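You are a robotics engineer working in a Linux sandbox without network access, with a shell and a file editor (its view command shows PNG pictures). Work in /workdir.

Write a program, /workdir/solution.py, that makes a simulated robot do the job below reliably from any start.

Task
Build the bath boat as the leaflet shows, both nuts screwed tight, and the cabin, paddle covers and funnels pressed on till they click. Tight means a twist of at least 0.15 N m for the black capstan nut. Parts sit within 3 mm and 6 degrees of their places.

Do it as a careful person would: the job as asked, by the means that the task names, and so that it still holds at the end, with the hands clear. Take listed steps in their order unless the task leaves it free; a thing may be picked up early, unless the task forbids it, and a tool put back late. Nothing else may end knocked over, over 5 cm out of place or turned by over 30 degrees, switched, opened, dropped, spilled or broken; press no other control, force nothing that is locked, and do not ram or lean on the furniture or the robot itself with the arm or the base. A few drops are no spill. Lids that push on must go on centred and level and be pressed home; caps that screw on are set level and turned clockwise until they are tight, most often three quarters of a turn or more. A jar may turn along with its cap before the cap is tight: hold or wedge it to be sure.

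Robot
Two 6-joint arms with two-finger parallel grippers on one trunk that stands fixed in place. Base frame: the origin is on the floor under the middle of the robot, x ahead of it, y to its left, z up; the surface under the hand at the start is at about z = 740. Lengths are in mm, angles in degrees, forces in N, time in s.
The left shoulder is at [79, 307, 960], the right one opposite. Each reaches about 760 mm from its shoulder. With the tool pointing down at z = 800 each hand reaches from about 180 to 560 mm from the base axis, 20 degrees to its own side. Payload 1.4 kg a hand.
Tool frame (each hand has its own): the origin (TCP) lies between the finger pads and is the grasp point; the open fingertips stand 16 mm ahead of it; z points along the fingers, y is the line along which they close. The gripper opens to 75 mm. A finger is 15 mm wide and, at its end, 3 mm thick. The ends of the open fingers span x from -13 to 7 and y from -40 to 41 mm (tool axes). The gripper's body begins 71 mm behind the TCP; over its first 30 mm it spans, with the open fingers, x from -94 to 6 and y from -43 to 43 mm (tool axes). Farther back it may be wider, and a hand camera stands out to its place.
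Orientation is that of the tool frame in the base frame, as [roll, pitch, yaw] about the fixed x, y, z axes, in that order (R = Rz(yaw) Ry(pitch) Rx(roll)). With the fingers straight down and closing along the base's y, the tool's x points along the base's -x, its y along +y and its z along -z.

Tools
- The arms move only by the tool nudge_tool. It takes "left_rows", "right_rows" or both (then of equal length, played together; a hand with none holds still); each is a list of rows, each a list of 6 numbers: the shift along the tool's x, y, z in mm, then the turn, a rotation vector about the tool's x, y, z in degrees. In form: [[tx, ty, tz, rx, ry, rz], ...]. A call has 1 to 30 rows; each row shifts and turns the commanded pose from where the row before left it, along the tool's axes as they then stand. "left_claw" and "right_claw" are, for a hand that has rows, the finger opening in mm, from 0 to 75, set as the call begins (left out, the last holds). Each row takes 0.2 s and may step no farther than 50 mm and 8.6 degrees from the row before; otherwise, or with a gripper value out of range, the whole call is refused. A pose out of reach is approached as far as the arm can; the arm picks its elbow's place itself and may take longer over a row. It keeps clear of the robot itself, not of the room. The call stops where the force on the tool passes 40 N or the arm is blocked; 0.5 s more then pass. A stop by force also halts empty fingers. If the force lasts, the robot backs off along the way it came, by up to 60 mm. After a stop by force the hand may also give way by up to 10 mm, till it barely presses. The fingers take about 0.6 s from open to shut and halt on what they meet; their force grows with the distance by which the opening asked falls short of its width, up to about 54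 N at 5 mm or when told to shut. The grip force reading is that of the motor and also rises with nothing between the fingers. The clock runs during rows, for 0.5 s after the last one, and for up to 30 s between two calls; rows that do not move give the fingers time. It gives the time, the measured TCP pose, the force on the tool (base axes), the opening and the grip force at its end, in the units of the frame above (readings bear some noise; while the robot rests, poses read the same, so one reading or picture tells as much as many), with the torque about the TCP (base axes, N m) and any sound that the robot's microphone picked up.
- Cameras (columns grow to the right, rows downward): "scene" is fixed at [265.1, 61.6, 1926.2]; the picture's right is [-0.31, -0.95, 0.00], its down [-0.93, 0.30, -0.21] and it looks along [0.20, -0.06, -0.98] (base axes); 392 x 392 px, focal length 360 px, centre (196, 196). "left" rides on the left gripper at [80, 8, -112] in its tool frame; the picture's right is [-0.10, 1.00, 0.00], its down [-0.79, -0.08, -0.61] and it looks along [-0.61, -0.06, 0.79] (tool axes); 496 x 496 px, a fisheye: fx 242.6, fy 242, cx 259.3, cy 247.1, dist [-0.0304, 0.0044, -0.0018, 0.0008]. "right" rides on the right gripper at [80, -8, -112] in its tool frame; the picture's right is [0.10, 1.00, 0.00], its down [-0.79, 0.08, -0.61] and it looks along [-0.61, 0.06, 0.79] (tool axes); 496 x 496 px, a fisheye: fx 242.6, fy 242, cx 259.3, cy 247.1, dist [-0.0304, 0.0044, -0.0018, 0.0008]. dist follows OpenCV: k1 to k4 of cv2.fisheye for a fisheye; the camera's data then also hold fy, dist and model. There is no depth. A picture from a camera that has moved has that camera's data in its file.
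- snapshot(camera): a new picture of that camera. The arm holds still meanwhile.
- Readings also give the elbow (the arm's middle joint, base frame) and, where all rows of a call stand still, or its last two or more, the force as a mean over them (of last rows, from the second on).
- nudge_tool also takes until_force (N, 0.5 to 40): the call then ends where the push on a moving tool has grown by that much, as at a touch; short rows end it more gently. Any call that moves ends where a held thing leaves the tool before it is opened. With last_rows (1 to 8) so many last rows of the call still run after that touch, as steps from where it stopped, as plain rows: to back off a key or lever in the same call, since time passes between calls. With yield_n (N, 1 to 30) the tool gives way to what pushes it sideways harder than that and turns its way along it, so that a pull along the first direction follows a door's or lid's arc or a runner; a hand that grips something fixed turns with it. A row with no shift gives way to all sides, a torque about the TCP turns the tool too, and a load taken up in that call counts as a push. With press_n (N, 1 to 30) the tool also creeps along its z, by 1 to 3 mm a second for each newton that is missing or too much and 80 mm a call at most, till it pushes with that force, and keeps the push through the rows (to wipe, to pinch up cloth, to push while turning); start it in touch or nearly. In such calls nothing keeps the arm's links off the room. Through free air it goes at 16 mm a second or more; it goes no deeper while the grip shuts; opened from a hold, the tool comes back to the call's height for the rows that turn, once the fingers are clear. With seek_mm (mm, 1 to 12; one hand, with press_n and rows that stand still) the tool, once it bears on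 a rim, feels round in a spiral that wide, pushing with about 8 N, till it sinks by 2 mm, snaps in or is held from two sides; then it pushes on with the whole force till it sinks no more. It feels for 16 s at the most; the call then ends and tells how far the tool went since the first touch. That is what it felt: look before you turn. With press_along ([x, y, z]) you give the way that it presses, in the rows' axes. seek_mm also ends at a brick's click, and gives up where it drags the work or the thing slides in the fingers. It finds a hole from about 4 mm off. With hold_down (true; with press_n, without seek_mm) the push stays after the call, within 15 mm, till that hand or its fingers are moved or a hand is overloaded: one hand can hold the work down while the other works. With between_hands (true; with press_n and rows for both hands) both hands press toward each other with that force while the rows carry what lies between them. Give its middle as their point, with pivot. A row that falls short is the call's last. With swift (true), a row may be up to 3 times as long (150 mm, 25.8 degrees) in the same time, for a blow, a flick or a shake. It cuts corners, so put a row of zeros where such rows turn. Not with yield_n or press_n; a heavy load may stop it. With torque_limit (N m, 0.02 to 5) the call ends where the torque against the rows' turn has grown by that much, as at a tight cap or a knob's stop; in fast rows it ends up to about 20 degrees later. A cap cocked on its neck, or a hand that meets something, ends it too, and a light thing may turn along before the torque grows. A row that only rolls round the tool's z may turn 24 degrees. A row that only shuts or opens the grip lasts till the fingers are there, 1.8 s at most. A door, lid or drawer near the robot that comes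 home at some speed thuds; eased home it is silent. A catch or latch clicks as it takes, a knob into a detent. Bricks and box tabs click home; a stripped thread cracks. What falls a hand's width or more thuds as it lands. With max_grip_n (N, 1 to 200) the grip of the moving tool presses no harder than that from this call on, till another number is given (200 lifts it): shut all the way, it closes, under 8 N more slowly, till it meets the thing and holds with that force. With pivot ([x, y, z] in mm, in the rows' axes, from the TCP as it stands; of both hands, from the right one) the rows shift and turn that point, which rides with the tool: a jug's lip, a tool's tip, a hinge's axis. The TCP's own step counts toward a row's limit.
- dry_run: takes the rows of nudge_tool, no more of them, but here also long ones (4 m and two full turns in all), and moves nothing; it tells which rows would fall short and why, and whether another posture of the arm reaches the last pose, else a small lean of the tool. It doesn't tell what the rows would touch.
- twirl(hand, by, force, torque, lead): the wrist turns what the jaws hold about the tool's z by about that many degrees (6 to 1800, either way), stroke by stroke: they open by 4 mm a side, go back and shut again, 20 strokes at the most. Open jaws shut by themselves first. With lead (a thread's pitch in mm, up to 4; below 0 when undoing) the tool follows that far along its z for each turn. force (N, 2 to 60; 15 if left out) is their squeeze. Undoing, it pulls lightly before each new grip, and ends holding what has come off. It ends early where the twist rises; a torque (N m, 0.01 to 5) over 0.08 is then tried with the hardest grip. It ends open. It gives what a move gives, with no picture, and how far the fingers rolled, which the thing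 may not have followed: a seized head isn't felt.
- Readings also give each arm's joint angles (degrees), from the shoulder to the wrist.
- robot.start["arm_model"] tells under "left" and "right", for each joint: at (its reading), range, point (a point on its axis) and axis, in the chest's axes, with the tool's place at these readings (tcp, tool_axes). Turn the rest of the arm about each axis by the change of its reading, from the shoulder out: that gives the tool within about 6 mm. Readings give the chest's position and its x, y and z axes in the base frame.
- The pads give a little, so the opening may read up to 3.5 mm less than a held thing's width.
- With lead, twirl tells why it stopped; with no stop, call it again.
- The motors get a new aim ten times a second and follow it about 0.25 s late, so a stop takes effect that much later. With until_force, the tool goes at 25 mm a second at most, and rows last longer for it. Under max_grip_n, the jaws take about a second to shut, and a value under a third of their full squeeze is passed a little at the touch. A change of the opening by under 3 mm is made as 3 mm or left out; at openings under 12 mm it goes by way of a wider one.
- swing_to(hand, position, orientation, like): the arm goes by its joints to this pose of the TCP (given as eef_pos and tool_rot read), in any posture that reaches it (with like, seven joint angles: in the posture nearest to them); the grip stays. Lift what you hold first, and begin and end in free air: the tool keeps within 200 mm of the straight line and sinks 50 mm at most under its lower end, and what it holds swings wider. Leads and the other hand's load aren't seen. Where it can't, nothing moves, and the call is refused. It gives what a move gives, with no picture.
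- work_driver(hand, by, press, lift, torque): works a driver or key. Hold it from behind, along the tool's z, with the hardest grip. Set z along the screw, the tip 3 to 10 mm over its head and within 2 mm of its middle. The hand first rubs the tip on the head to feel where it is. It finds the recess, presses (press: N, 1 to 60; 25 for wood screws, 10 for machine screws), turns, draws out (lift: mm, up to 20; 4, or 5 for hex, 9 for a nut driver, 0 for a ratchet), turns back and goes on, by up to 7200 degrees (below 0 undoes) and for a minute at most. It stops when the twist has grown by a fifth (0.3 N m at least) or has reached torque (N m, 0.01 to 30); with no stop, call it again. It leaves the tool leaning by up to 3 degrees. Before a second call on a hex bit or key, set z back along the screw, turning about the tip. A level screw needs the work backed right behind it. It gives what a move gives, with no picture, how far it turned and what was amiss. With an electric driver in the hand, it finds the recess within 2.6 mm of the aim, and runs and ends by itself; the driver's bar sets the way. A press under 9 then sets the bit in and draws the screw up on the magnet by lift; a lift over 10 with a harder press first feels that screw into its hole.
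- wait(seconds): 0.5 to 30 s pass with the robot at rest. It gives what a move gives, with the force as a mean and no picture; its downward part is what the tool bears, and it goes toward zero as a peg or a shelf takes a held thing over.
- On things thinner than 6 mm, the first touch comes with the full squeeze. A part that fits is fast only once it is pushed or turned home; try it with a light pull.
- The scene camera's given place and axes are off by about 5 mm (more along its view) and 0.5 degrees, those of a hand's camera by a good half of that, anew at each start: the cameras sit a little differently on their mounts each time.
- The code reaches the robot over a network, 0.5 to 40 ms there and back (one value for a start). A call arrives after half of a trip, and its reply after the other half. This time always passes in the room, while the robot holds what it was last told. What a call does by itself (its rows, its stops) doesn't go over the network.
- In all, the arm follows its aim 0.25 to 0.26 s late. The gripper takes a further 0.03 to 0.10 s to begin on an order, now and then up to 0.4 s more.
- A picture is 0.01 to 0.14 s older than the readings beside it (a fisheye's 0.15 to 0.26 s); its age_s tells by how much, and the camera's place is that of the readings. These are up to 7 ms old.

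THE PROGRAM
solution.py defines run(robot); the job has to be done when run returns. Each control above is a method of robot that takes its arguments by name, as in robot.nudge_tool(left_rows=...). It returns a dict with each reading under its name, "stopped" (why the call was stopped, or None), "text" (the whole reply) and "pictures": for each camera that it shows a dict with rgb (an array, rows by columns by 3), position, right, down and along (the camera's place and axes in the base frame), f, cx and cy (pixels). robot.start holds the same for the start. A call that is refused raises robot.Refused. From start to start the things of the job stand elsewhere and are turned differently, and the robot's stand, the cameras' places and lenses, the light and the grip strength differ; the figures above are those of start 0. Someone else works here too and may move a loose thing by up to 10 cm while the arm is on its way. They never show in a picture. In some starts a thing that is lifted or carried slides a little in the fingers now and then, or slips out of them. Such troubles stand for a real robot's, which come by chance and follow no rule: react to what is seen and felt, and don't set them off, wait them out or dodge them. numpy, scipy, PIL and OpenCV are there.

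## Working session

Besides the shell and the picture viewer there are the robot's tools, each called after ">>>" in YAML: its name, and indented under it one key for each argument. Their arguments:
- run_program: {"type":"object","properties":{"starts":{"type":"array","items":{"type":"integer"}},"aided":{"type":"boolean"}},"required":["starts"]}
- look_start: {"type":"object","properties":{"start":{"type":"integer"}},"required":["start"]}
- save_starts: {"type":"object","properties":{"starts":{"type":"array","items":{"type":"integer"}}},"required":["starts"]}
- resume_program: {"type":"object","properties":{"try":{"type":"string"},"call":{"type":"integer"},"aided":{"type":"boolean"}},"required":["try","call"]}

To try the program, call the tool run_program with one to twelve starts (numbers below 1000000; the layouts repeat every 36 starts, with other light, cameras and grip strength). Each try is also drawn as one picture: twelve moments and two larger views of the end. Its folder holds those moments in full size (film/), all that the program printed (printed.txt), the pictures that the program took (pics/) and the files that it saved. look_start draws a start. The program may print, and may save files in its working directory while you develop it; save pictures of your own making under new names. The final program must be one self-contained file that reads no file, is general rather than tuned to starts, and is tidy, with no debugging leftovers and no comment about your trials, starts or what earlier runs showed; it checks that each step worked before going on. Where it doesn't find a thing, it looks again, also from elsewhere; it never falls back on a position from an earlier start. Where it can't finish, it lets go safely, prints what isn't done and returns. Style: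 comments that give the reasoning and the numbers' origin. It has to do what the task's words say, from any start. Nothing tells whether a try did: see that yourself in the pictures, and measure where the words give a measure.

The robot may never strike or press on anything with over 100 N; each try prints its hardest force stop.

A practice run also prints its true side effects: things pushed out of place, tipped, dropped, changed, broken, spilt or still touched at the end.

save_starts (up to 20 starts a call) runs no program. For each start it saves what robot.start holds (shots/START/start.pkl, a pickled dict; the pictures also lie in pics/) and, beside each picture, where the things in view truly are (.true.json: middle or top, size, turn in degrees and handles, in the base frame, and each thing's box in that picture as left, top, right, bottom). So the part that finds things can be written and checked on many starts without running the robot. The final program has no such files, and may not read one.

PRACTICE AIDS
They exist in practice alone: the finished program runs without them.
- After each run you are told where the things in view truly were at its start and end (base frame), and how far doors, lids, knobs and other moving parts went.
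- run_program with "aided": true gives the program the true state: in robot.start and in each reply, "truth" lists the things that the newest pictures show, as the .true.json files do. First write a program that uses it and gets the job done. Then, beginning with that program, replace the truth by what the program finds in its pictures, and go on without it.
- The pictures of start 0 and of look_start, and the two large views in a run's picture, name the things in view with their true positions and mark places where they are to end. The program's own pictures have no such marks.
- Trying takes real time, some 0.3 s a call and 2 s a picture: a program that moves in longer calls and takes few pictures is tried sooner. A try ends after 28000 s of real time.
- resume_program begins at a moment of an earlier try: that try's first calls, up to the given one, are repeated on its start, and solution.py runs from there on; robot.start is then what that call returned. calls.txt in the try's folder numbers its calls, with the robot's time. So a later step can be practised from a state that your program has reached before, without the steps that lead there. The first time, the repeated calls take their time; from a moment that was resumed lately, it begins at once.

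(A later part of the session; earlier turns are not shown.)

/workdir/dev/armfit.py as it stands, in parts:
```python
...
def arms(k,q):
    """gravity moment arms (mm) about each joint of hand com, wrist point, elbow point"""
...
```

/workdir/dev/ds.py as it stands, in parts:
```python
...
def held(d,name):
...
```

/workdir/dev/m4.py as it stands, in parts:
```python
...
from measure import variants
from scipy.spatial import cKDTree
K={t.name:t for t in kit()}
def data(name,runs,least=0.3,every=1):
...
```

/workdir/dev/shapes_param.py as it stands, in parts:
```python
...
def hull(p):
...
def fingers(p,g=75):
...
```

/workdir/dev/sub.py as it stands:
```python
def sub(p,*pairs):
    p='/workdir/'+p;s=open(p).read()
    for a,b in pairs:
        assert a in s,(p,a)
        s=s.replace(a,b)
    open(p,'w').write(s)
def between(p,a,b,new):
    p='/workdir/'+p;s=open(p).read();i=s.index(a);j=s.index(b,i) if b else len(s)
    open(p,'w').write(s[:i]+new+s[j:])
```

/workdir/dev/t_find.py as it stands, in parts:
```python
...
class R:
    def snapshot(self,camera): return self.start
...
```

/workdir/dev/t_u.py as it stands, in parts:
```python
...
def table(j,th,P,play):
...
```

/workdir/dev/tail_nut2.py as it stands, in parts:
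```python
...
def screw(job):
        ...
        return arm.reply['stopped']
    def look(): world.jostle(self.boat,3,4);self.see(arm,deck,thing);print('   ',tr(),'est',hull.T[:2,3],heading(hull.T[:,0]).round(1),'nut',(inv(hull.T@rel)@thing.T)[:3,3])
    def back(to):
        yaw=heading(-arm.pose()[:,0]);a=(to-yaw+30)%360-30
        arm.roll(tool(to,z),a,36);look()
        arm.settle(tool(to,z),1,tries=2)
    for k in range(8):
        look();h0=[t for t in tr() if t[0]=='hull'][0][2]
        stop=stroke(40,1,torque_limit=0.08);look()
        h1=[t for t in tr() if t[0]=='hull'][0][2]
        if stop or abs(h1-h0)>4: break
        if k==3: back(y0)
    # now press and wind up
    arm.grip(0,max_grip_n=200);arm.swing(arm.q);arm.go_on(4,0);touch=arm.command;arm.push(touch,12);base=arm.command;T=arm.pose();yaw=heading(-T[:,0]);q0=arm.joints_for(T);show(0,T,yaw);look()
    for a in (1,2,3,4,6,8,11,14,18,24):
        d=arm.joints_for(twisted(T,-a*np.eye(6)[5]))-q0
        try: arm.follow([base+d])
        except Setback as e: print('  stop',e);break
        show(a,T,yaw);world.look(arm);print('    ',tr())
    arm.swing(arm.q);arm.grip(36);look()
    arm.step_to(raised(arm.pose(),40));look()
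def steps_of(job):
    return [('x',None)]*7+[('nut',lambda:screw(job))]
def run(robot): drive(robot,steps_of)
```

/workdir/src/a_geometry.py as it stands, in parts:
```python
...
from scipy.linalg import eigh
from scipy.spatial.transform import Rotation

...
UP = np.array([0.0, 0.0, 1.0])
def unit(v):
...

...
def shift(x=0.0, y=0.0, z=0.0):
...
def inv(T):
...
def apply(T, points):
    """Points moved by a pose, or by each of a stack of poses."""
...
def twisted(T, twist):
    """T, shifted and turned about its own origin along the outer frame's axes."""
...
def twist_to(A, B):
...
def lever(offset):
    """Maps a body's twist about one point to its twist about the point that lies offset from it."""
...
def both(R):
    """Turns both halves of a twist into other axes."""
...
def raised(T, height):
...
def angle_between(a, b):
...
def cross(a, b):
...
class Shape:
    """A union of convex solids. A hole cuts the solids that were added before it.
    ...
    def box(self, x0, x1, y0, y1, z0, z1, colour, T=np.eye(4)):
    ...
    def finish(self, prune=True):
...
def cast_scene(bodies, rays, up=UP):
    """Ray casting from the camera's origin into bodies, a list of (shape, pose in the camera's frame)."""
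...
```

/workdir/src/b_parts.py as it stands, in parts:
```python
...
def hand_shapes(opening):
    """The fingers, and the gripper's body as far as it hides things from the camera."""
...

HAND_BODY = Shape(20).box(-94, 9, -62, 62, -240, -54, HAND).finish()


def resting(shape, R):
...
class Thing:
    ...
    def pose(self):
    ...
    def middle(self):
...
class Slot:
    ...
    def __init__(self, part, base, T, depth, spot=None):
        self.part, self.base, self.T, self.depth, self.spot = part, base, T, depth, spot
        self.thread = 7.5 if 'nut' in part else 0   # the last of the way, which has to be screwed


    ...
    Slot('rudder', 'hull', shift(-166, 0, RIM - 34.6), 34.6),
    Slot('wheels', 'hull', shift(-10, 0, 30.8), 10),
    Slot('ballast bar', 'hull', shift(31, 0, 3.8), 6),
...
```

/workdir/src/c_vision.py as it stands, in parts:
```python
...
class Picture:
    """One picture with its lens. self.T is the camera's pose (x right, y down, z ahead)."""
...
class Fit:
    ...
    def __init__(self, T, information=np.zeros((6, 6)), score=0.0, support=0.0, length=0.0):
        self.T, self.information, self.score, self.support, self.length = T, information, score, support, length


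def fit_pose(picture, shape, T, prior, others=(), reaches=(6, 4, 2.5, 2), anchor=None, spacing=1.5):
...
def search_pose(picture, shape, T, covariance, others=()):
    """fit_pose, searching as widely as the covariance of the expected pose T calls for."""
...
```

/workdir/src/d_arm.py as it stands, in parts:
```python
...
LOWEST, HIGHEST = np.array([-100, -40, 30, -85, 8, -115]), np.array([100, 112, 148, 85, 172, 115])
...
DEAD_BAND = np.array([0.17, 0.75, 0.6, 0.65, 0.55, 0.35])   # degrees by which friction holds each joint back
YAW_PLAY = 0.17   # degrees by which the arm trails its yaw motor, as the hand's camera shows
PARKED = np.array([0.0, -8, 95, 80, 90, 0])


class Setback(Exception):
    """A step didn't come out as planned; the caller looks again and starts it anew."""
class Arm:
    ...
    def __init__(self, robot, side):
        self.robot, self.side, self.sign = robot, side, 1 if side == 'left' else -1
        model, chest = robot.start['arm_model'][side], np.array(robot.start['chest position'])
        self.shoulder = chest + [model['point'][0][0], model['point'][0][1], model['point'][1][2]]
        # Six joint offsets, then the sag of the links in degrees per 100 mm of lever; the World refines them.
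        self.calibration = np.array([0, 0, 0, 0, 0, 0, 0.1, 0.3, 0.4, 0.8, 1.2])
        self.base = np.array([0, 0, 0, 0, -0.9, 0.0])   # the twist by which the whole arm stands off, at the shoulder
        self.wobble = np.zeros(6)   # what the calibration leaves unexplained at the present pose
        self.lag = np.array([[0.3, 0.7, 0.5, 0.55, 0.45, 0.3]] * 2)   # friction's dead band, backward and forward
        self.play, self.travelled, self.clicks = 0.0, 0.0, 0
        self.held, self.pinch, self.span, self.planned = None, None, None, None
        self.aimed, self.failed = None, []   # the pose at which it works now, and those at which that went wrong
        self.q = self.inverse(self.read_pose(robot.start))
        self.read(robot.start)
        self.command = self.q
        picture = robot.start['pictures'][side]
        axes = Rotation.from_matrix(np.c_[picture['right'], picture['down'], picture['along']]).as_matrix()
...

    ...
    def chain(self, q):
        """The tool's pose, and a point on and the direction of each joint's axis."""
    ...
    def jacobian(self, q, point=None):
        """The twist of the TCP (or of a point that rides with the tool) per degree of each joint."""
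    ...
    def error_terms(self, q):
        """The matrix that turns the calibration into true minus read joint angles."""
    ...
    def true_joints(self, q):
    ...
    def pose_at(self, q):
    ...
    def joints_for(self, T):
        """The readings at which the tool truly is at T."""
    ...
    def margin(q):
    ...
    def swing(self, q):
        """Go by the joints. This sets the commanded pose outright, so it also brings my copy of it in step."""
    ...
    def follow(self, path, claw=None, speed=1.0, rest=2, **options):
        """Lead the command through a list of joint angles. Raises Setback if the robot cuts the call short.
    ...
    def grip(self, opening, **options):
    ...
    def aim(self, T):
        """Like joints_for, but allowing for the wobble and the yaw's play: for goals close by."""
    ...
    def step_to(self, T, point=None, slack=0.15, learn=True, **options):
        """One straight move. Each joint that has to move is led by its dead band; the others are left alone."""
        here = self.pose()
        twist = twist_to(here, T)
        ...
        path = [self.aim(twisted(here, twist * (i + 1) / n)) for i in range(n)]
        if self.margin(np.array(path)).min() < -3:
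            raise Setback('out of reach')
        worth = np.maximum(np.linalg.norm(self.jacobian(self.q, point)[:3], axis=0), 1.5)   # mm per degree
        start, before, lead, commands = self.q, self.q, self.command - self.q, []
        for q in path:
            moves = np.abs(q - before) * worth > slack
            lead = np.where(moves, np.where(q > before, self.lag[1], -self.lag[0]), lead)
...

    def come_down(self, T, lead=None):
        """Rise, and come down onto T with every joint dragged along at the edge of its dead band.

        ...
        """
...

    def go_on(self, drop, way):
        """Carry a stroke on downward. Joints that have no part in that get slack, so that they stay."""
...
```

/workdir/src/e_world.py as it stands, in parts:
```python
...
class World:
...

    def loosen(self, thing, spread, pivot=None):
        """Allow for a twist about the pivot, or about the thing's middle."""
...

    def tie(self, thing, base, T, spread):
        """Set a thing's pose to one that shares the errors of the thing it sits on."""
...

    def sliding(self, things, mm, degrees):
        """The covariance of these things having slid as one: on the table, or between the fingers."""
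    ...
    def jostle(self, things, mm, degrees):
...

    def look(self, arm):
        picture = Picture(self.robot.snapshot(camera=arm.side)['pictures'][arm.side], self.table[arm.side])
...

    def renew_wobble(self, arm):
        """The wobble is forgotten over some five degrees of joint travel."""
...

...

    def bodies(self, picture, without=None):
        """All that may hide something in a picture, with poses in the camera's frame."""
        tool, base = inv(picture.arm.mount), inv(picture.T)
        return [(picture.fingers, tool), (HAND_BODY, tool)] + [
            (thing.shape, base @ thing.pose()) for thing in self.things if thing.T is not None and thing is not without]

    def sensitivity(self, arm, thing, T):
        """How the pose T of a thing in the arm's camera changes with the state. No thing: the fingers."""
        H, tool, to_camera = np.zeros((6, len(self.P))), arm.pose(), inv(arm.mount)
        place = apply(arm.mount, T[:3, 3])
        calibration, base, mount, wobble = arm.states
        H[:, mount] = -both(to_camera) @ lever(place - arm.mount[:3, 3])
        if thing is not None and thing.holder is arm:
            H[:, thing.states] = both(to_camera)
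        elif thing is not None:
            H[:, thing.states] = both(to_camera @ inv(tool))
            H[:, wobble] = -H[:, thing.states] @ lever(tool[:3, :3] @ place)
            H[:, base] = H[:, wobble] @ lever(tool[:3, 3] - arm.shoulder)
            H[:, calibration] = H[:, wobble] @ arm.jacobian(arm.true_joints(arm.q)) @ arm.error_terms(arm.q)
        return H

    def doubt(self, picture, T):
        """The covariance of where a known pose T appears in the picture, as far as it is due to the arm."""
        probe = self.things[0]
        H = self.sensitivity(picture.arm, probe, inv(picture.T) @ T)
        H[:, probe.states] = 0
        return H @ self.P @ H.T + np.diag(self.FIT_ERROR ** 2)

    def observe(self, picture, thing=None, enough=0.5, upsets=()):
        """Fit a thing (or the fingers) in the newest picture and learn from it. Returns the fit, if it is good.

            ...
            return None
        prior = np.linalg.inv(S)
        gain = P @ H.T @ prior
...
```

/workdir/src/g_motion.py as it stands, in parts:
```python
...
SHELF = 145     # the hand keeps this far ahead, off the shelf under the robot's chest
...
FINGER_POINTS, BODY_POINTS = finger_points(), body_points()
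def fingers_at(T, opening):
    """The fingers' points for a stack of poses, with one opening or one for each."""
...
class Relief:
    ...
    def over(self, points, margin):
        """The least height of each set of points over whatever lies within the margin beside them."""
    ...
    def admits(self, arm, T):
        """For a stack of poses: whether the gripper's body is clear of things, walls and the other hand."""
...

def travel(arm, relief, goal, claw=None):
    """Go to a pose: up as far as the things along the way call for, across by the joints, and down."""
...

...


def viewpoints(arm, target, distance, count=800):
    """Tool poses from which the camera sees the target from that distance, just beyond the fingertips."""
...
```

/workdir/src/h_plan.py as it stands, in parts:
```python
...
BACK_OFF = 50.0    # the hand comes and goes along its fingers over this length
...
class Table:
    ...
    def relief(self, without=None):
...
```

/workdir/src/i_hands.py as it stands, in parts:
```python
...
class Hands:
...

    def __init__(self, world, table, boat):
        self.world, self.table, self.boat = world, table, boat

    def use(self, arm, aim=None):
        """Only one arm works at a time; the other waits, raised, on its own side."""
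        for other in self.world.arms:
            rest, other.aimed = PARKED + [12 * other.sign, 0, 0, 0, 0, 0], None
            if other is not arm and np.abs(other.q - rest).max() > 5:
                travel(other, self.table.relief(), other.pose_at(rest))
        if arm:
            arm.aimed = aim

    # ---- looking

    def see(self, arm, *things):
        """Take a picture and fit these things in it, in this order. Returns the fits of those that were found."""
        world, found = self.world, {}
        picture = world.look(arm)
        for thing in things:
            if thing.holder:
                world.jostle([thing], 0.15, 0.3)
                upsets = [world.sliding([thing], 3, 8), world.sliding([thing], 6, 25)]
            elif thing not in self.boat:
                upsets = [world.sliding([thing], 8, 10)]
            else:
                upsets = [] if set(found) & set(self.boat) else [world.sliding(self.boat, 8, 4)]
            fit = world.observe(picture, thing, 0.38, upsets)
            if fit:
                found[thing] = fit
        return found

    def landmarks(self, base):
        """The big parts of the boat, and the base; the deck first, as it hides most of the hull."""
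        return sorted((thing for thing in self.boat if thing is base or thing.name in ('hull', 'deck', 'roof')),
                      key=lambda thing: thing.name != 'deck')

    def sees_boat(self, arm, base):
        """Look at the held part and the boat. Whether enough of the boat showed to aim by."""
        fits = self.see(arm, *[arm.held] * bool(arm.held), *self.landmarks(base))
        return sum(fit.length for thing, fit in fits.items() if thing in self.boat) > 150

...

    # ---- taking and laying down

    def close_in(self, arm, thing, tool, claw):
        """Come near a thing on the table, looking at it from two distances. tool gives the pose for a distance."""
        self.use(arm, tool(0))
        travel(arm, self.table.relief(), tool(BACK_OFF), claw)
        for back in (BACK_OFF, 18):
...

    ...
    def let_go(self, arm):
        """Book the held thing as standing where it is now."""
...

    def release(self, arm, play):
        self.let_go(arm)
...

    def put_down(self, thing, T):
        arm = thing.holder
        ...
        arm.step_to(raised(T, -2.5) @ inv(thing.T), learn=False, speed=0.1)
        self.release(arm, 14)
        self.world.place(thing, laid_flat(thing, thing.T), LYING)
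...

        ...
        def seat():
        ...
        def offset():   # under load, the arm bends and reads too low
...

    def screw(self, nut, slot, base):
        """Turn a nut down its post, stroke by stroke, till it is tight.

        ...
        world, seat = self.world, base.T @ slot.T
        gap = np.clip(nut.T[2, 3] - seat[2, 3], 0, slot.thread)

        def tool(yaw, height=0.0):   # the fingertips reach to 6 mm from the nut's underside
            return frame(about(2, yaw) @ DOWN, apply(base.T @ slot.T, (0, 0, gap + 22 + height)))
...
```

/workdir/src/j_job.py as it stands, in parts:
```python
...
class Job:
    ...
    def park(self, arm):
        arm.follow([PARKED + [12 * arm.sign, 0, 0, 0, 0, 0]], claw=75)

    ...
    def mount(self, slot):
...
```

```bash
cd /workdir/dev && export OMP_NUM_THREADS=1 && cp -r ../src ../tmp/src_026b && python3 - <<'E'
from sub import sub, between
sub('src/a_geometry.py',("from scipy.spatial.transform","from scipy.spatial import cKDTree\nfrom scipy.spatial.transform"))
sub('src/b_parts.py',("HAND_BODY = Shape(20).box(-94, 9, -62, 62, -240, -54, HAND).finish()\n",
"HAND_BODY = Shape(20).box(-94, 9, -62, 62, -240, -54, HAND).finish()\nHAND_CAMERA = Shape(20).box(9, 105, -30, 30, -150, -92, HAND).finish()\n"),
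("shift(-10, 0, 30.8), 10)","shift(-10, 0, 30.8), 33)"),
("""        self.thread = 7.5 if 'nut' in part else 0   # the last of the way, which has to be screwed
""","""        self.screws = 'nut' in part
        self.rest = 7.5 if self.screws else 2 if spot else 0   # the last of the way, which takes turning or pressing
"""))
sub('src/c_vision.py',("""        self.T, self.information, self.score, self.support, self.length = T, information, score, support, length
""","""        self.T, self.information, self.score, self.support, self.length = T, information, score, support, length
        self.merit = score + 0.5 * support if length > 25 else 0.0
"""))
between('src/e_world.py',"    def look(self, arm):","    def renew_wobble",'''    def fingers_of(self, arm):
        opening = round(arm.opening)
        if opening not in self.fingers:
            self.fingers[opening] = hand_shapes(opening)
        return self.fingers[opening]

    def other(self, arm):
        return self.arms[arm is self.arms[0]]

    def look(self, arm):
        picture = Picture(self.robot.snapshot(camera=arm.side)['pictures'][arm.side], self.table[arm.side])
        self.table[arm.side] = picture.table
        picture.arm, picture.fingers, picture.q, picture.play = arm, self.fingers_of(arm), arm.q, arm.play
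        self.renew_wobble(arm)
        picture.T = arm.pose() @ arm.mount
        return picture

''')
between('src/e_world.py',"    def bodies(self","    def doubt",'''    def bodies(self, picture, without=None):
        """All that may hide something in a picture, with poses in the camera's frame: its own hand comes first."""
        tool, base, other = inv(picture.arm.mount), inv(picture.T), self.other(picture.arm)
        return ([(picture.fingers, tool), (HAND_BODY, tool)]
                + list(zip((self.fingers_of(other), HAND_BODY, HAND_CAMERA), [base @ other.pose()] * 3))
                + [(thing.shape, base @ thing.pose()) for thing in self.things if thing.T is not None and thing is not without])

    def sway(self, arm, point):
        """How the tool's twist about a point, in base axes, changes with the state."""
        G = np.zeros((6, len(self.P)))
        calibration, base, _, wobble = arm.states
        G[:, wobble], G[:, base] = lever(point - arm.pose()[:3, 3]), lever(point - arm.shoulder)
        G[:, calibration] = G[:, wobble] @ arm.jacobian(arm.true_joints(arm.q)) @ arm.error_terms(arm.q)
        return G

    def sensitivity(self, arm, thing, T):
        """How the pose T of a thing in the arm's camera changes with the state. No thing: the fingers."""
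        H, camera = np.zeros((6, len(self.P))), arm.pose() @ arm.mount
        if thing is not None:
            place = apply(camera, T[:3, 3])
            H = (self.sway(thing.holder, place) if thing.holder else H) - self.sway(arm, place)
            H[:, thing.states] = both(thing.holder.pose()) if thing.holder else np.eye(6)
            H = both(inv(camera)) @ H
        H[:, arm.states[2]] = -both(inv(arm.mount)) @ lever(arm.mount[:3, :3] @ T[:3, 3])
        return H

''')
between('src/e_world.py',"    def observe(self","        prior = np.linalg.inv(S)",'''    def observe(self, picture, thing=None, enough=0.75, upsets=()):
        """Fit a thing (or the fingers) in the newest picture and learn from it. Returns the fit, if it is good.

        upsets are the covariances of ever greater mishaps; one is believed only if it makes for a clearly better fit.
        """
        arm = picture.arm
        if thing is None:
            shape, T, others = picture.fingers, inv(arm.mount), [(HAND_BODY, inv(arm.mount))]
        else:
            shape, T, others = thing.shape, inv(picture.T) @ thing.pose(), self.bodies(picture, thing)
        H, options = self.sensitivity(arm, thing, T), []
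        for k, upset in enumerate((0, *upsets)):
            S = H @ (self.P + upset) @ H.T + np.diag(self.FIT_ERROR ** 2)
            fit = search_pose(picture, shape, T, S, others)
            options.append((fit.merit - 0.12 * k, fit, S, self.P + upset))
            _, fit, S, P = max(options, key=lambda option: option[0])
            if fit.merit > (0.75 if k else 1.05):
                break
        self.last = fit   # dbg
        if fit.merit < enough:
            return None
''')
between('src/g_motion.py',"def travel(","def viewpoints",'''def load_points(arm, T):
    """Points on the hand and on what it holds, for a stack of poses."""
    points = [apply(T, BODY_POINTS), fingers_at(T, arm.opening)]
    if arm.held:
        points.append(apply(T @ arm.held.T, np.vstack([arm.held.shape.skeleton, arm.held.shape.corners])))
    return np.concatenate(points, axis=1)


def arm_points(arm, T):
    """Fewer of those points, and some round the links from the elbow on, which are about 60 mm thick."""
    joints = arm.chain(arm.joints_for(T))[1]
    axis = np.concatenate([np.linspace(joints[:, 2], joints[:, 3], 7, axis=1), joints[:, 3:5].mean(1, keepdims=True)], axis=1)
    return np.concatenate([load_points(arm, T)[:, ::2]] + [axis + 30 * way for way in np.r_[np.eye(3), -np.eye(3)]], axis=1)


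def way_to(arm, relief, goal):
    """The joints' path to a pose: up as far as the things along the way call for, across by the joints, and down."""
    start, end = arm.q, arm.joints_for(goal)
    count = int(np.abs((end - start) * [1, 1, 1, 1, 1, 0.6]).max() / 3.5) + 2
    T = arm.pose_at(np.linspace(start, end, count))
    points = load_points(arm, T)
    lowest, lack = points[..., 2].min(1), 20 - relief.over(points, 14)
    lift = np.maximum((lowest + lack).max() - lowest, 0) * (lack.max() > 0)
    T[1:-1, 0, 3] += np.maximum(SHELF + 60 - points[1:-1, :, 0].min(1), 0)

    def upright(pose, height):
        return [raised(pose, h) for h in np.linspace(0, height, int(height / 20) + 2)]
    poses = np.array(upright(T[0], lift[0])[1:] + [raised(*pair) for pair in zip(T[1:-1], lift[1:-1])]
                     + upright(T[-1], lift[-1])[::-1])
    path, wanted = np.clip(arm.joints_for(poses), LOWEST, HIGHEST), load_points(arm, poses)[..., 2].min(1)
    for _ in range(12):   # where the joints don't get as high with that posture of the hand, the shoulder makes up for it
        path[:, 1] -= np.maximum(wanted - load_points(arm, arm.pose_at(path))[..., 2].min(1), 0) / 12
    return path


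def travel(arm, relief, goal, claw=None):
    arm.follow(way_to(arm, relief, goal), claw, speed=0.7 if arm.held else 1.0)


''')
open('/workdir/src/g_motion.py','a').write('''

def vantage(world, relief, arm, base, poses):
    """A path for the idle arm to where its camera sees the part in this arm's hand go onto its base, or None.

    One camera can't tell depth to a millimetre, so the two lines of sight should cross at right angles.
    The idle arm keeps 55 mm from this one in all of its poses.
    """
    watcher, thing, options = world.other(arm), arm.held, []
    target = thing.middle() - 20 * UP
    busy = cKDTree(arm_points(arm, np.array(poses)).reshape(-1, 3))

    def clear(T):
        return np.isinf(busy.query(arm_points(watcher, T), distance_upper_bound=55)[0]).all(1)
    T = np.concatenate([viewpoints(watcher, target, distance) for distance in (190, 240, 300)])
    T = T[relief.admits(watcher, T) & (relief.over(fingers_at(T, 75), 14) > 25) & (apply(T, BODY_POINTS)[..., 0].min(1) > 190)]
    T = T[clear(T)]
    for tool in T[::1 + len(T) // 120]:
        view = SimpleNamespace(arm=watcher, fingers=world.fingers_of(watcher), T=tool @ watcher.mount)
        shares = []
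        for seen in (thing, base):
            points = apply(seen.pose(), seen.shape.skeleton)
            points = apply(inv(view.T), points[np.argsort(np.linalg.norm(points - target, axis=1))[:int(3 * thing.shape.radius)]])
            shares.append(np.mean(cast_scene(world.bodies(view, seen), unit(points))[0] > np.linalg.norm(points, axis=1) - 2))
        sight = target - view.T[:3, 3]
        crossing = np.linalg.norm(np.cross(unit(sight), unit(target - (arm.pose() @ arm.mount)[:3, 3])))
        options.append((shares[0] * (0.2 + shares[1]) * crossing * min(-sight[2], 110) / (sight @ sight), tool))
    for _, tool in sorted(options, key=lambda option: -option[0])[:30]:
        path = way_to(watcher, relief, tool)
        if clear(watcher.pose_at(path)).all():
            return path
    return None
''')
sub('src/d_arm.py',("    def come_down(self",'''    def withdraw(self, T):
        """Go slowly and straight towards T, as far as the joints allow."""
        here = self.pose()
        path = np.array([self.aim(twisted(here, k * twist_to(here, T))) for k in np.linspace(0, 1, 6)])
        lead = np.sign(np.diff(path, axis=0)) * (np.abs(np.diff(path, axis=0)) > 0.1) * DEAD_BAND
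        self.follow(np.clip(path[1:] + lead, LOWEST - 3, HIGHEST + 3), speed=0.22)

    def come_down(self'''))
E
cat t_q.py
```

```text
# offline feasibility of the whole plan on the saved starts (true poses)
from tools import *
import os
GR={}
def fake(s):
    st=pickle.load(open(f'/workdir/shots/{s}/start.pkl','rb'))
    j=Job(SimpleNamespace(start=st));TR=truths(s);rng=np.random.default_rng(s)
    for th in j.things:
        if th.name in TR:
            t=TR[th.name];P=true_poses(t,th)
            if 'funnel' in th.name: P=[frame(turn(z=t['yaw'])@turn(x=t['tilt']),t['centre'])@shift(*-th.shape.middle)]
            if th.name=='wheels': P=[frame(turn(z=t['yaw']),t['centre'])]
            th.T=laid_flat(th,P[0] if 'cover' not in th.name else P[s%2])
    if 'wheels' in TR and 'mast' in TR: j.part['holder'].T=shift(*TR['wheels']['centre'][:2],740)@turn(z=TR['mast']['yaw'])
    j.table=Table(j.world,[]);j.table.ground=(grown(j.table.ground.astype(np.uint8),16)>0)&(depth_in(j.table.room)>40)
    return j
def play(j,th,goal,lean=55):
    if th.T is None: return '-'
    if th.shape not in GR: GR[th.shape]=Grips(th)
    g=GR[th.shape];o=''
    for _ in range(6):
        r=Route(j.table,th,g,goal);h=r.first_hold();c=h.cost
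        if not np.isfinite(c):
            try:
                arm,touch,way=j.table.tow(th);o+=f'TOW{arm.side[0]}{np.degrees(np.arccos(-(th.T@touch)[2,2])):.0f}({way[0]:.0f},{way[1]:.0f}) ';th.T=shift(*way)@th.T;continue
            except Setback: pass
            if goal is not None: th.T=goal
            return o+'XXX'
        arm=h.arm;th.T=shift(*th.middle())@turn(z=h.skew)@shift(*-th.middle())@th.T;o+='~'*(h.skew!=0);T=th.T@h.pose;ln=lambda T:int(round(np.degrees(np.arccos(-T[2,2].clip(-1,1)))))
        th.T=inv(T)@th.T;th.holder=arm;arm.opening=arm.span=h.width;arm.held=th;arm.planned=h
        S_=r.best_stop();P,sym=S_.pose,S_.symmetry;o+=f'{arm.side[0].upper()}{ln(T)}>{ln(P@inv(th.T))}'+(f'w{h.width:.0f}' if len(th.pinches)>1 else '')+' '
        th.T=P;th.holder=arm.held=None
        if sym is not None or goal is None: return o
    return o+'LOOP'
if __name__=='__main__':
  for s in map(int,sys.argv[1:]):
    j=fake(s);hull=j.part['hull'];t0=time.time();GR={t.shape:GR[t.name] for t in j.things if t.name in GR}
    B,block=j.table.berth(hull,[j.part['holder'],j.part['deck']])
    o=[f'{s}: ({hull.T[0,3]:.0f},{hull.T[1,3]:.0f},{heading(hull.T[:,0]):.0f})'+('' if B is None else f'->({B[0,3]:.0f},{B[1,3]:.0f},{heading(B[:,0]):.0f})')]
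    for th in block: o.append('clr '+th.name.split()[-1][:4]+' '+play(j,th,None))
    if B is not None: o.append('hull '+play(j,hull,B))
    for sl in SLOTS:
        th=j.part[sl.part]
        if j.part[sl.base].T is None: continue
        goal=j.part[sl.base].T@sl.T
        o.append(sl.part.split()[-1][:4]+' '+play(j,th,goal,3 if 'nut' in sl.part else 55));th.T=goal
    GR={t.name:GR[t.shape] for t in j.things if t.shape in GR}
    print('|'.join(o if os.environ.get('ALL') else o[:1]+[x for x in o[1:] if 'XXX' in x or '~' in x or 'LOOP' in x or 'TOW' in x or x.count('>')>2 or x[:4]=='deck']),f'{time.time()-t0:.0f}s',flush=True)
```

```bash
cd /workdir/dev && export OMP_NUM_THREADS=1 && python3 - <<'E'
from sub import sub, between
between('src/d_arm.py',"    def withdraw(self","    def come_down(self","")
sub('src/d_arm.py',("""        if self.margin(np.array(path)).min() < -3:
            raise Setback('out of reach')
""","""        if learn and self.margin(np.array(path)).min() < -3:
            raise Setback('out of reach')
"""),("        for q in path:\n            moves","        for q in np.clip(path, LOWEST - 3, HIGHEST + 3):\n            moves"))
between('src/i_hands.py',"    def __init__(self, world","    # ---- taking and laying",'''    def __init__(self, world, table, boat):
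        self.world, self.table, self.boat = world, table, boat
        self.watcher = None   # the idle arm, while its camera is on the work

    def use(self, arm, aim=None):
        """Only one arm works at a time; the other waits, raised, on its own side."""
        for other in sorted(self.world.arms, key=lambda other: other is not self.watcher):
            other.aimed = None
            if (other is not arm or other is self.watcher) and np.abs(other.q - other.parked).max() > 5:
                travel(other, self.table.relief(), other.pose_at(other.parked))
        self.watcher = None
        if arm:
            arm.aimed = aim

    # ---- looking

    def see(self, arm, *things, unsettled=None):
        """Take a picture and fit these things in it, in this order. Returns the fits of those that were found."""
        world, found = self.world, {}
        picture = world.look(arm)
        for thing in things:
            if thing.holder is arm:
                world.jostle([thing], 0.2, 0.3)
                upsets = [world.sliding([thing], 3, 6), world.sliding([thing], 6, 25)]
            elif thing.holder:
                upsets = [world.sliding([thing], 3, 6)]
            elif thing is unsettled:
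                upsets = [world.spread(thing, [4, 4, 6, 8, 8, 6])]
            elif thing not in self.boat:
                upsets = [world.sliding([thing], 8, 10), world.spread(thing, [5, 5, 5, 12, 12, 8])]
            else:
                upsets = [] if set(found) & set(self.boat) else [world.sliding(self.boat, 8, 4)]
            fit = world.observe(picture, thing, 0.56, upsets)
            if fit:
                found[thing] = fit
        return found

    def landmarks(self, base):
        """The big parts of the boat, and the base; the deck first, as it hides most of the hull."""
        return sorted((thing for thing in self.boat if thing is base or thing.name in ('hull', 'deck', 'roof')),
                      key=lambda thing: thing.name != 'deck')

    def sees_boat(self, arm, base):
        """Look at the held part and the boat, with both cameras if they are there. Whether enough of the boat showed."""
        held = [arm.held] * bool(arm.held)
        fits = list(self.see(arm, *held, *self.landmarks(base)).items())
        if self.watcher:
            fits += self.see(self.watcher, *self.landmarks(base), *held).items()
        return sum(fit.length for thing, fit in fits if thing in self.boat) > 150

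    def approach(self, arm, T, base, claw=None, poses=()):
        """Go to a pose over the boat, and make sure where the boat is. Given the poses to come, the other camera joins in."""
        world, relief = self.world, self.table.relief()
        travel(arm, relief, T, claw)
        world.jostle(self.boat, 2, 0.7)
        if poses:
            world.jostle([arm.held], 1.5, 1)
            path = vantage(world, relief, arm, base, poses)
            if path is not None:
                self.watcher = world.other(arm)
                self.watcher.follow(path, 75)
        if not self.sees_boat(arm, base):
            self.landmarks(None)[0].lost = True
            raise Setback('the boat is not where it was')

''')
between('src/i_hands.py',"    def release(self","    def put_down",'''    def release(self, arm):
        """Open by 5 mm a side, which no part has anything in the way of, and back off along the fingers."""
        self.let_go(arm)
        arm.grip(arm.opening + 10)
        arm.step_to(arm.pose() @ shift(z=-BACK_OFF), learn=False, speed=0.25)
        arm.swing(arm.command)

''')
sub('src/i_hands.py',("self.release(arm, 14)","self.release(arm)"),("slot.thread)\n\n        def tool(yaw","slot.rest)\n\n        def tool(yaw"))
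between('src/i_hands.py',"        self.use(arm, tool(0))\n        self.approach(arm, tool(slot.depth + 15), base)","    def screw(",'''
        def look():
            self.sees_boat(arm, base)
            if np.linalg.norm(twist_to(held, thing.T)[3:]) > 10:
                raise Setback(f'the {thing.name} has turned in the fingers')

        def slide_home():
            """Whether the part goes all the way, rather than tipping or slipping in the fingers."""
            for _ in range(5):
                if offset()[2] > slot.rest + 1.5 and arm.force[2] < 7:
                    arm.go_on(min(offset()[2] - slot.rest + 2, 14), 0)
                    print('   home', offset(), arm.force)   # dbg
            if arm.force[2] > 4:   # or the hand would spring down as it lets go
                arm.swing(arm.q)
            world.jostle(self.boat, 1, 0.4)
            world.jostle([thing], 1, 2)
            self.sees_boat(arm, base)
            print('   there', offset(), twist_to(seat(), thing.pose())[3:], arm.force)   # dbg
            return (arm.clicks > clicks or offset()[2] - slot.rest < min(0.5 * (slot.depth - slot.rest), 6)
                    and angle_between((thing.pose() @ inv(symmetry))[:3, 2], UP) < 5 + 90 * (thing.name == 'wheels'))
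        self.use(arm, tool(0))
        held, clicks = thing.T, arm.clicks
        self.approach(arm, tool(slot.depth + 18), base, None,
                      [tool(0), tool(slot.depth + 30), tool(0) @ shift(z=-BACK_OFF), tool(slot.depth) @ shift(z=-BACK_OFF)])
        aims = np.mgrid[-3:3.1:0.25, -3:3.1:0.25].reshape(2, -1).T
        chance, lead = (1 + (aims ** 2).sum(1) / 0.6) ** -2.0, None   # of the part being truly centred when it seems to be there
        for attempt in range(30):
            aim = aims[np.argmax(chance)]
            new, way = arm.come_down(shift(*aim) @ tool(slot.depth + 3), lead)
            if np.linalg.norm(arm.force) > 9:
                raise Setback(f'something is in the way of the {thing.name}')
            if np.linalg.norm(arm.force) < 3.5:
                lead = new if lead is None else lead + (new - lead) / min(attempt + 1, 3)
            look()
            print('   hover', aim, offset() - slot.depth * UP, twist_to(seat(), thing.pose())[3:], arm.force)   # dbg
            if offset()[2] > slot.depth - 2.3:
                if np.linalg.norm(offset()[:2] - aim) > 1.3 or offset()[2] > slot.depth + 10:
                    continue
                chance *= 1 - 0.6 * np.exp(-0.5 * ((aims - offset()[:2]) ** 2).sum(1) / 0.55 ** 2)
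                arm.go_on(offset()[2] - slot.depth + 5.5, way)
                print('   down', offset() - slot.depth * UP, arm.force)   # dbg
            if offset()[2] < slot.depth - 2.3:
                if slide_home():
                    return
                arm.step_to(raised(arm.pose(), slot.depth + 8 - offset()[2]), learn=False, speed=0.15)
                look()
            world.jostle(self.boat, 0.3, 0.1)
        raise Setback(f'the {thing.name} does not go on')

''')
sub('src/d_arm.py',("PARKED = np.array([0.0, -8, 95, 80, 90, 0])\n",""),
 ("        self.wobble = np.zeros(6) ","        self.parked = np.array([12.0 * self.sign, -8, 95, 80, 90, 0])\n        self.wobble = np.zeros(6) "))
sub('src/j_job.py',("PARKED + [12 * arm.sign, 0, 0, 0, 0, 0]","arm.parked"))
between('src/e_world.py',"    def loosen(self","    def tie(",'''    def spread(self, thing, spread, pivot=None):
        """The covariance of a twist about the pivot, or about the thing's middle."""
        G = np.zeros((len(self.P), 6))
        G[thing.states] = lever(thing.T[:3, 3] - (apply(thing.T, thing.shape.middle) if pivot is None else pivot)) * spread
        return G @ G.T

    def loosen(self, thing, spread, pivot=None):
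        self.P += self.spread(thing, spread, pivot)

''')
E
grep -h "   down" ../runs/026_start[057]/log.txt | python3 -c "
import sys,re,numpy as np
A=np.array([[float(x) for x in re.findall(r'-?\d+\.\d*',l)] for l in sys.stdin])
H=np.histogram2d(A[:,2],A[:,5],[[-9,-5,-4,-3,-2.3,-1.5,-.7,0,1,2,9],[-5,0,1,2,3,4,6,40]])[0].astype(int);print(H)"
```

```text
[[ 0 13  3  0  0  0  0]
 [ 3  4  2  1  0  0  0]
 [ 0  6  1  0  0  0  0]
 [ 0  2  0  0  0  0  0]
 [ 0  1  0  1  0  0  0]
 [ 0  0  1  1  1  0  0]
 [ 0  0  0  1  1  0  0]
 [ 0  0  2  1  0  0  0]
 [ 0  0  0  0  2  2  0]
 [ 0  0  0  5  8 13 13]]
```

```bash
cd /workdir/dev && export OMP_NUM_THREADS=1 && cat t_f.py t_r.py; ls ../tmp/*.pkl | tr '\n' ' '; ls -la ../runs/02[56]*/calls.pkl | awk '{print $5,$9}'; ls ../runs | head -40 | tr '\n' ' '
```

```text
from tools import *
ims=[]
for s in map(int,sys.argv[1:]):
    j=Job(Replay(f'013_start{s}'));t0=time.time();j.survey();t1=time.time();j.take_stock();TR=truths(s)
    print('==',s,round(t1-t0),round(time.time()-t1))
    for th in j.things[:-1]:
        if th.T is None: print(th.name,'MISSING',end='|');continue
        c=[np.array(t['centre']) for n,t in TR.items() if n.split()[-1]==th.name.split()[-1]]
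        print(th.name[-6:],min([th.middle()-x for x in c],key=np.linalg.norm).round().astype(int) if c else None,end='|')
    H=j.table.relief().height
    im=np.dstack([j.table.room*90+(H-740)*3,j.table.ground*120+(H-740)*2,(H>740)*200]).clip(0,255).astype(np.uint8)[::-1,::-1]
    ims.append(im)
    j.robot=j.world.robot=None
    for a in j.world.arms: a.robot=None
    for p in j.pictures: p.maps={};p.rgb=None
    pickle.dump(j,open(f'/workdir/tmp/job{s}.pkl','wb'))
out(grid(ims,2))
from t_q import *
import t_q
def why(j,th,P,play):
    g=t_q.GR[th.shape];rel=j.table.relief(th);o=[]
    for arm in j.world.arms:
        T=((P@th.symmetries)[:,None]@g.poses).reshape(-1,4,4);op=np.minimum(np.tile(g.widths+play,len(th.symmetries)),75)
        lean=np.arccos(np.clip(-T[:,2,2],-1,1))/RAD
        tips=T[:,2,3]+16*T[:,2,2]-6*np.abs(T[:,2,0])-(op/2+3)*np.abs(T[:,2,1])
        back=T@shift(z=-BACK_OFF);M=arm.margin(arm.joints_for(np.stack([T,back,raised(T,45)])))
        pts=np.concatenate([fingers_at(p,op) for p in(T,(T+back)/2,back)],1)
        B=apply(T,BODY_POINTS)
        F=[lean<55,tips>740.8,M[0]>3,M.min(0)>3,rel.room[cells(B)].all(1),rel.admits(arm,T),rel.admits(arm,back),rel.over(pts,2)>.8]
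        ok=np.cumprod(F,0)>0;o.append(str(ok.sum(1))+str(sorted(set(lean[ok[-1]].round().astype(int)))[::2]).replace('np.int64',''))
    return ' '.join(o)
op=t_q.play
def spy(j,th,goal,lean=55):
    T=th.T;r=op(j,th,goal,lean)
    if 'XXX' in r:
        print(' ',th.name,T[:2,3].round(),'pick',why(j,th,T,14),'goal',why(j,th,goal,8))
    return r
for s in map(int,sys.argv[1:]):
    j=fake(s);hull=j.part['hull'];print(s)
    B,block=j.table.berth(hull,[j.part['holder'],j.part['deck']])
    for th in block: spy(j,th,None)
    if B is not None: spy(j,hull,B)
    for sl in SLOTS:
        th=j.part[sl.part];goal=j.part[sl.base].T@sl.T;spy(j,th,goal,3 if 'nut' in sl.part else 55);th.T=goal
../tmp/acc026.pkl ../tmp/accR.pkl ../tmp/arm_006_start2.pkl ../tmp/arm_007_start3.pkl ../tmp/cal1.pkl ../tmp/cal4.pkl ../tmp/col.pkl ../tmp/fing.pkl ../tmp/ix_019_start9.pkl ../tmp/ix_022_start9.pkl ../tmp/ix_026_start0.pkl ../tmp/ix_026_start1.pkl ../tmp/ix_026_start2.pkl ../tmp/ix_026_start3.pkl ../tmp/ix_026_start5.pkl ../tmp/ix_026_start7.pkl ../tmp/job1.pkl ../tmp/job11.pkl ../tmp/job16.pkl ../tmp/job8.pkl ../tmp/obs.pkl ../tmp/par.pkl ../tmp/sc.pkl 12966104 ../runs/025_start0/calls.pkl
13601459 ../runs/025_start1/calls.pkl
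15072002 ../runs/025_start2/calls.pkl
13510566 ../runs/025_start3/calls.pkl
14655197 ../runs/025_start5/calls.pkl
16528897 ../runs/025_start7/calls.pkl
99083231 ../runs/026_start0/calls.pkl
34846701 ../runs/026_start1/calls.pkl
96367773 ../runs/026_start2/calls.pkl
26060790 ../runs/026_start3/calls.pkl
115341446 ../runs/026_start5/calls.pkl
81874252 ../runs/026_start7/calls.pkl
002_start1 003_start0 004_start0 005_start0 006_start2 007_start3 008_start10 008_start14 008_start2 009_start10 009_start2 010_start9 011_start9 012_start1 012_start11 012_start4 012_start8 013_start1 013_start11 013_start16 013_start8 014_start4 014_start9 015_start9 016_start9 017_start9 018_start9 019_start9 020_start9 021_start9 022_start9 023_start9 024_start9 025_start0 025_start1 025_start2 025_start3 025_start5 025_start7 026_start0 
```

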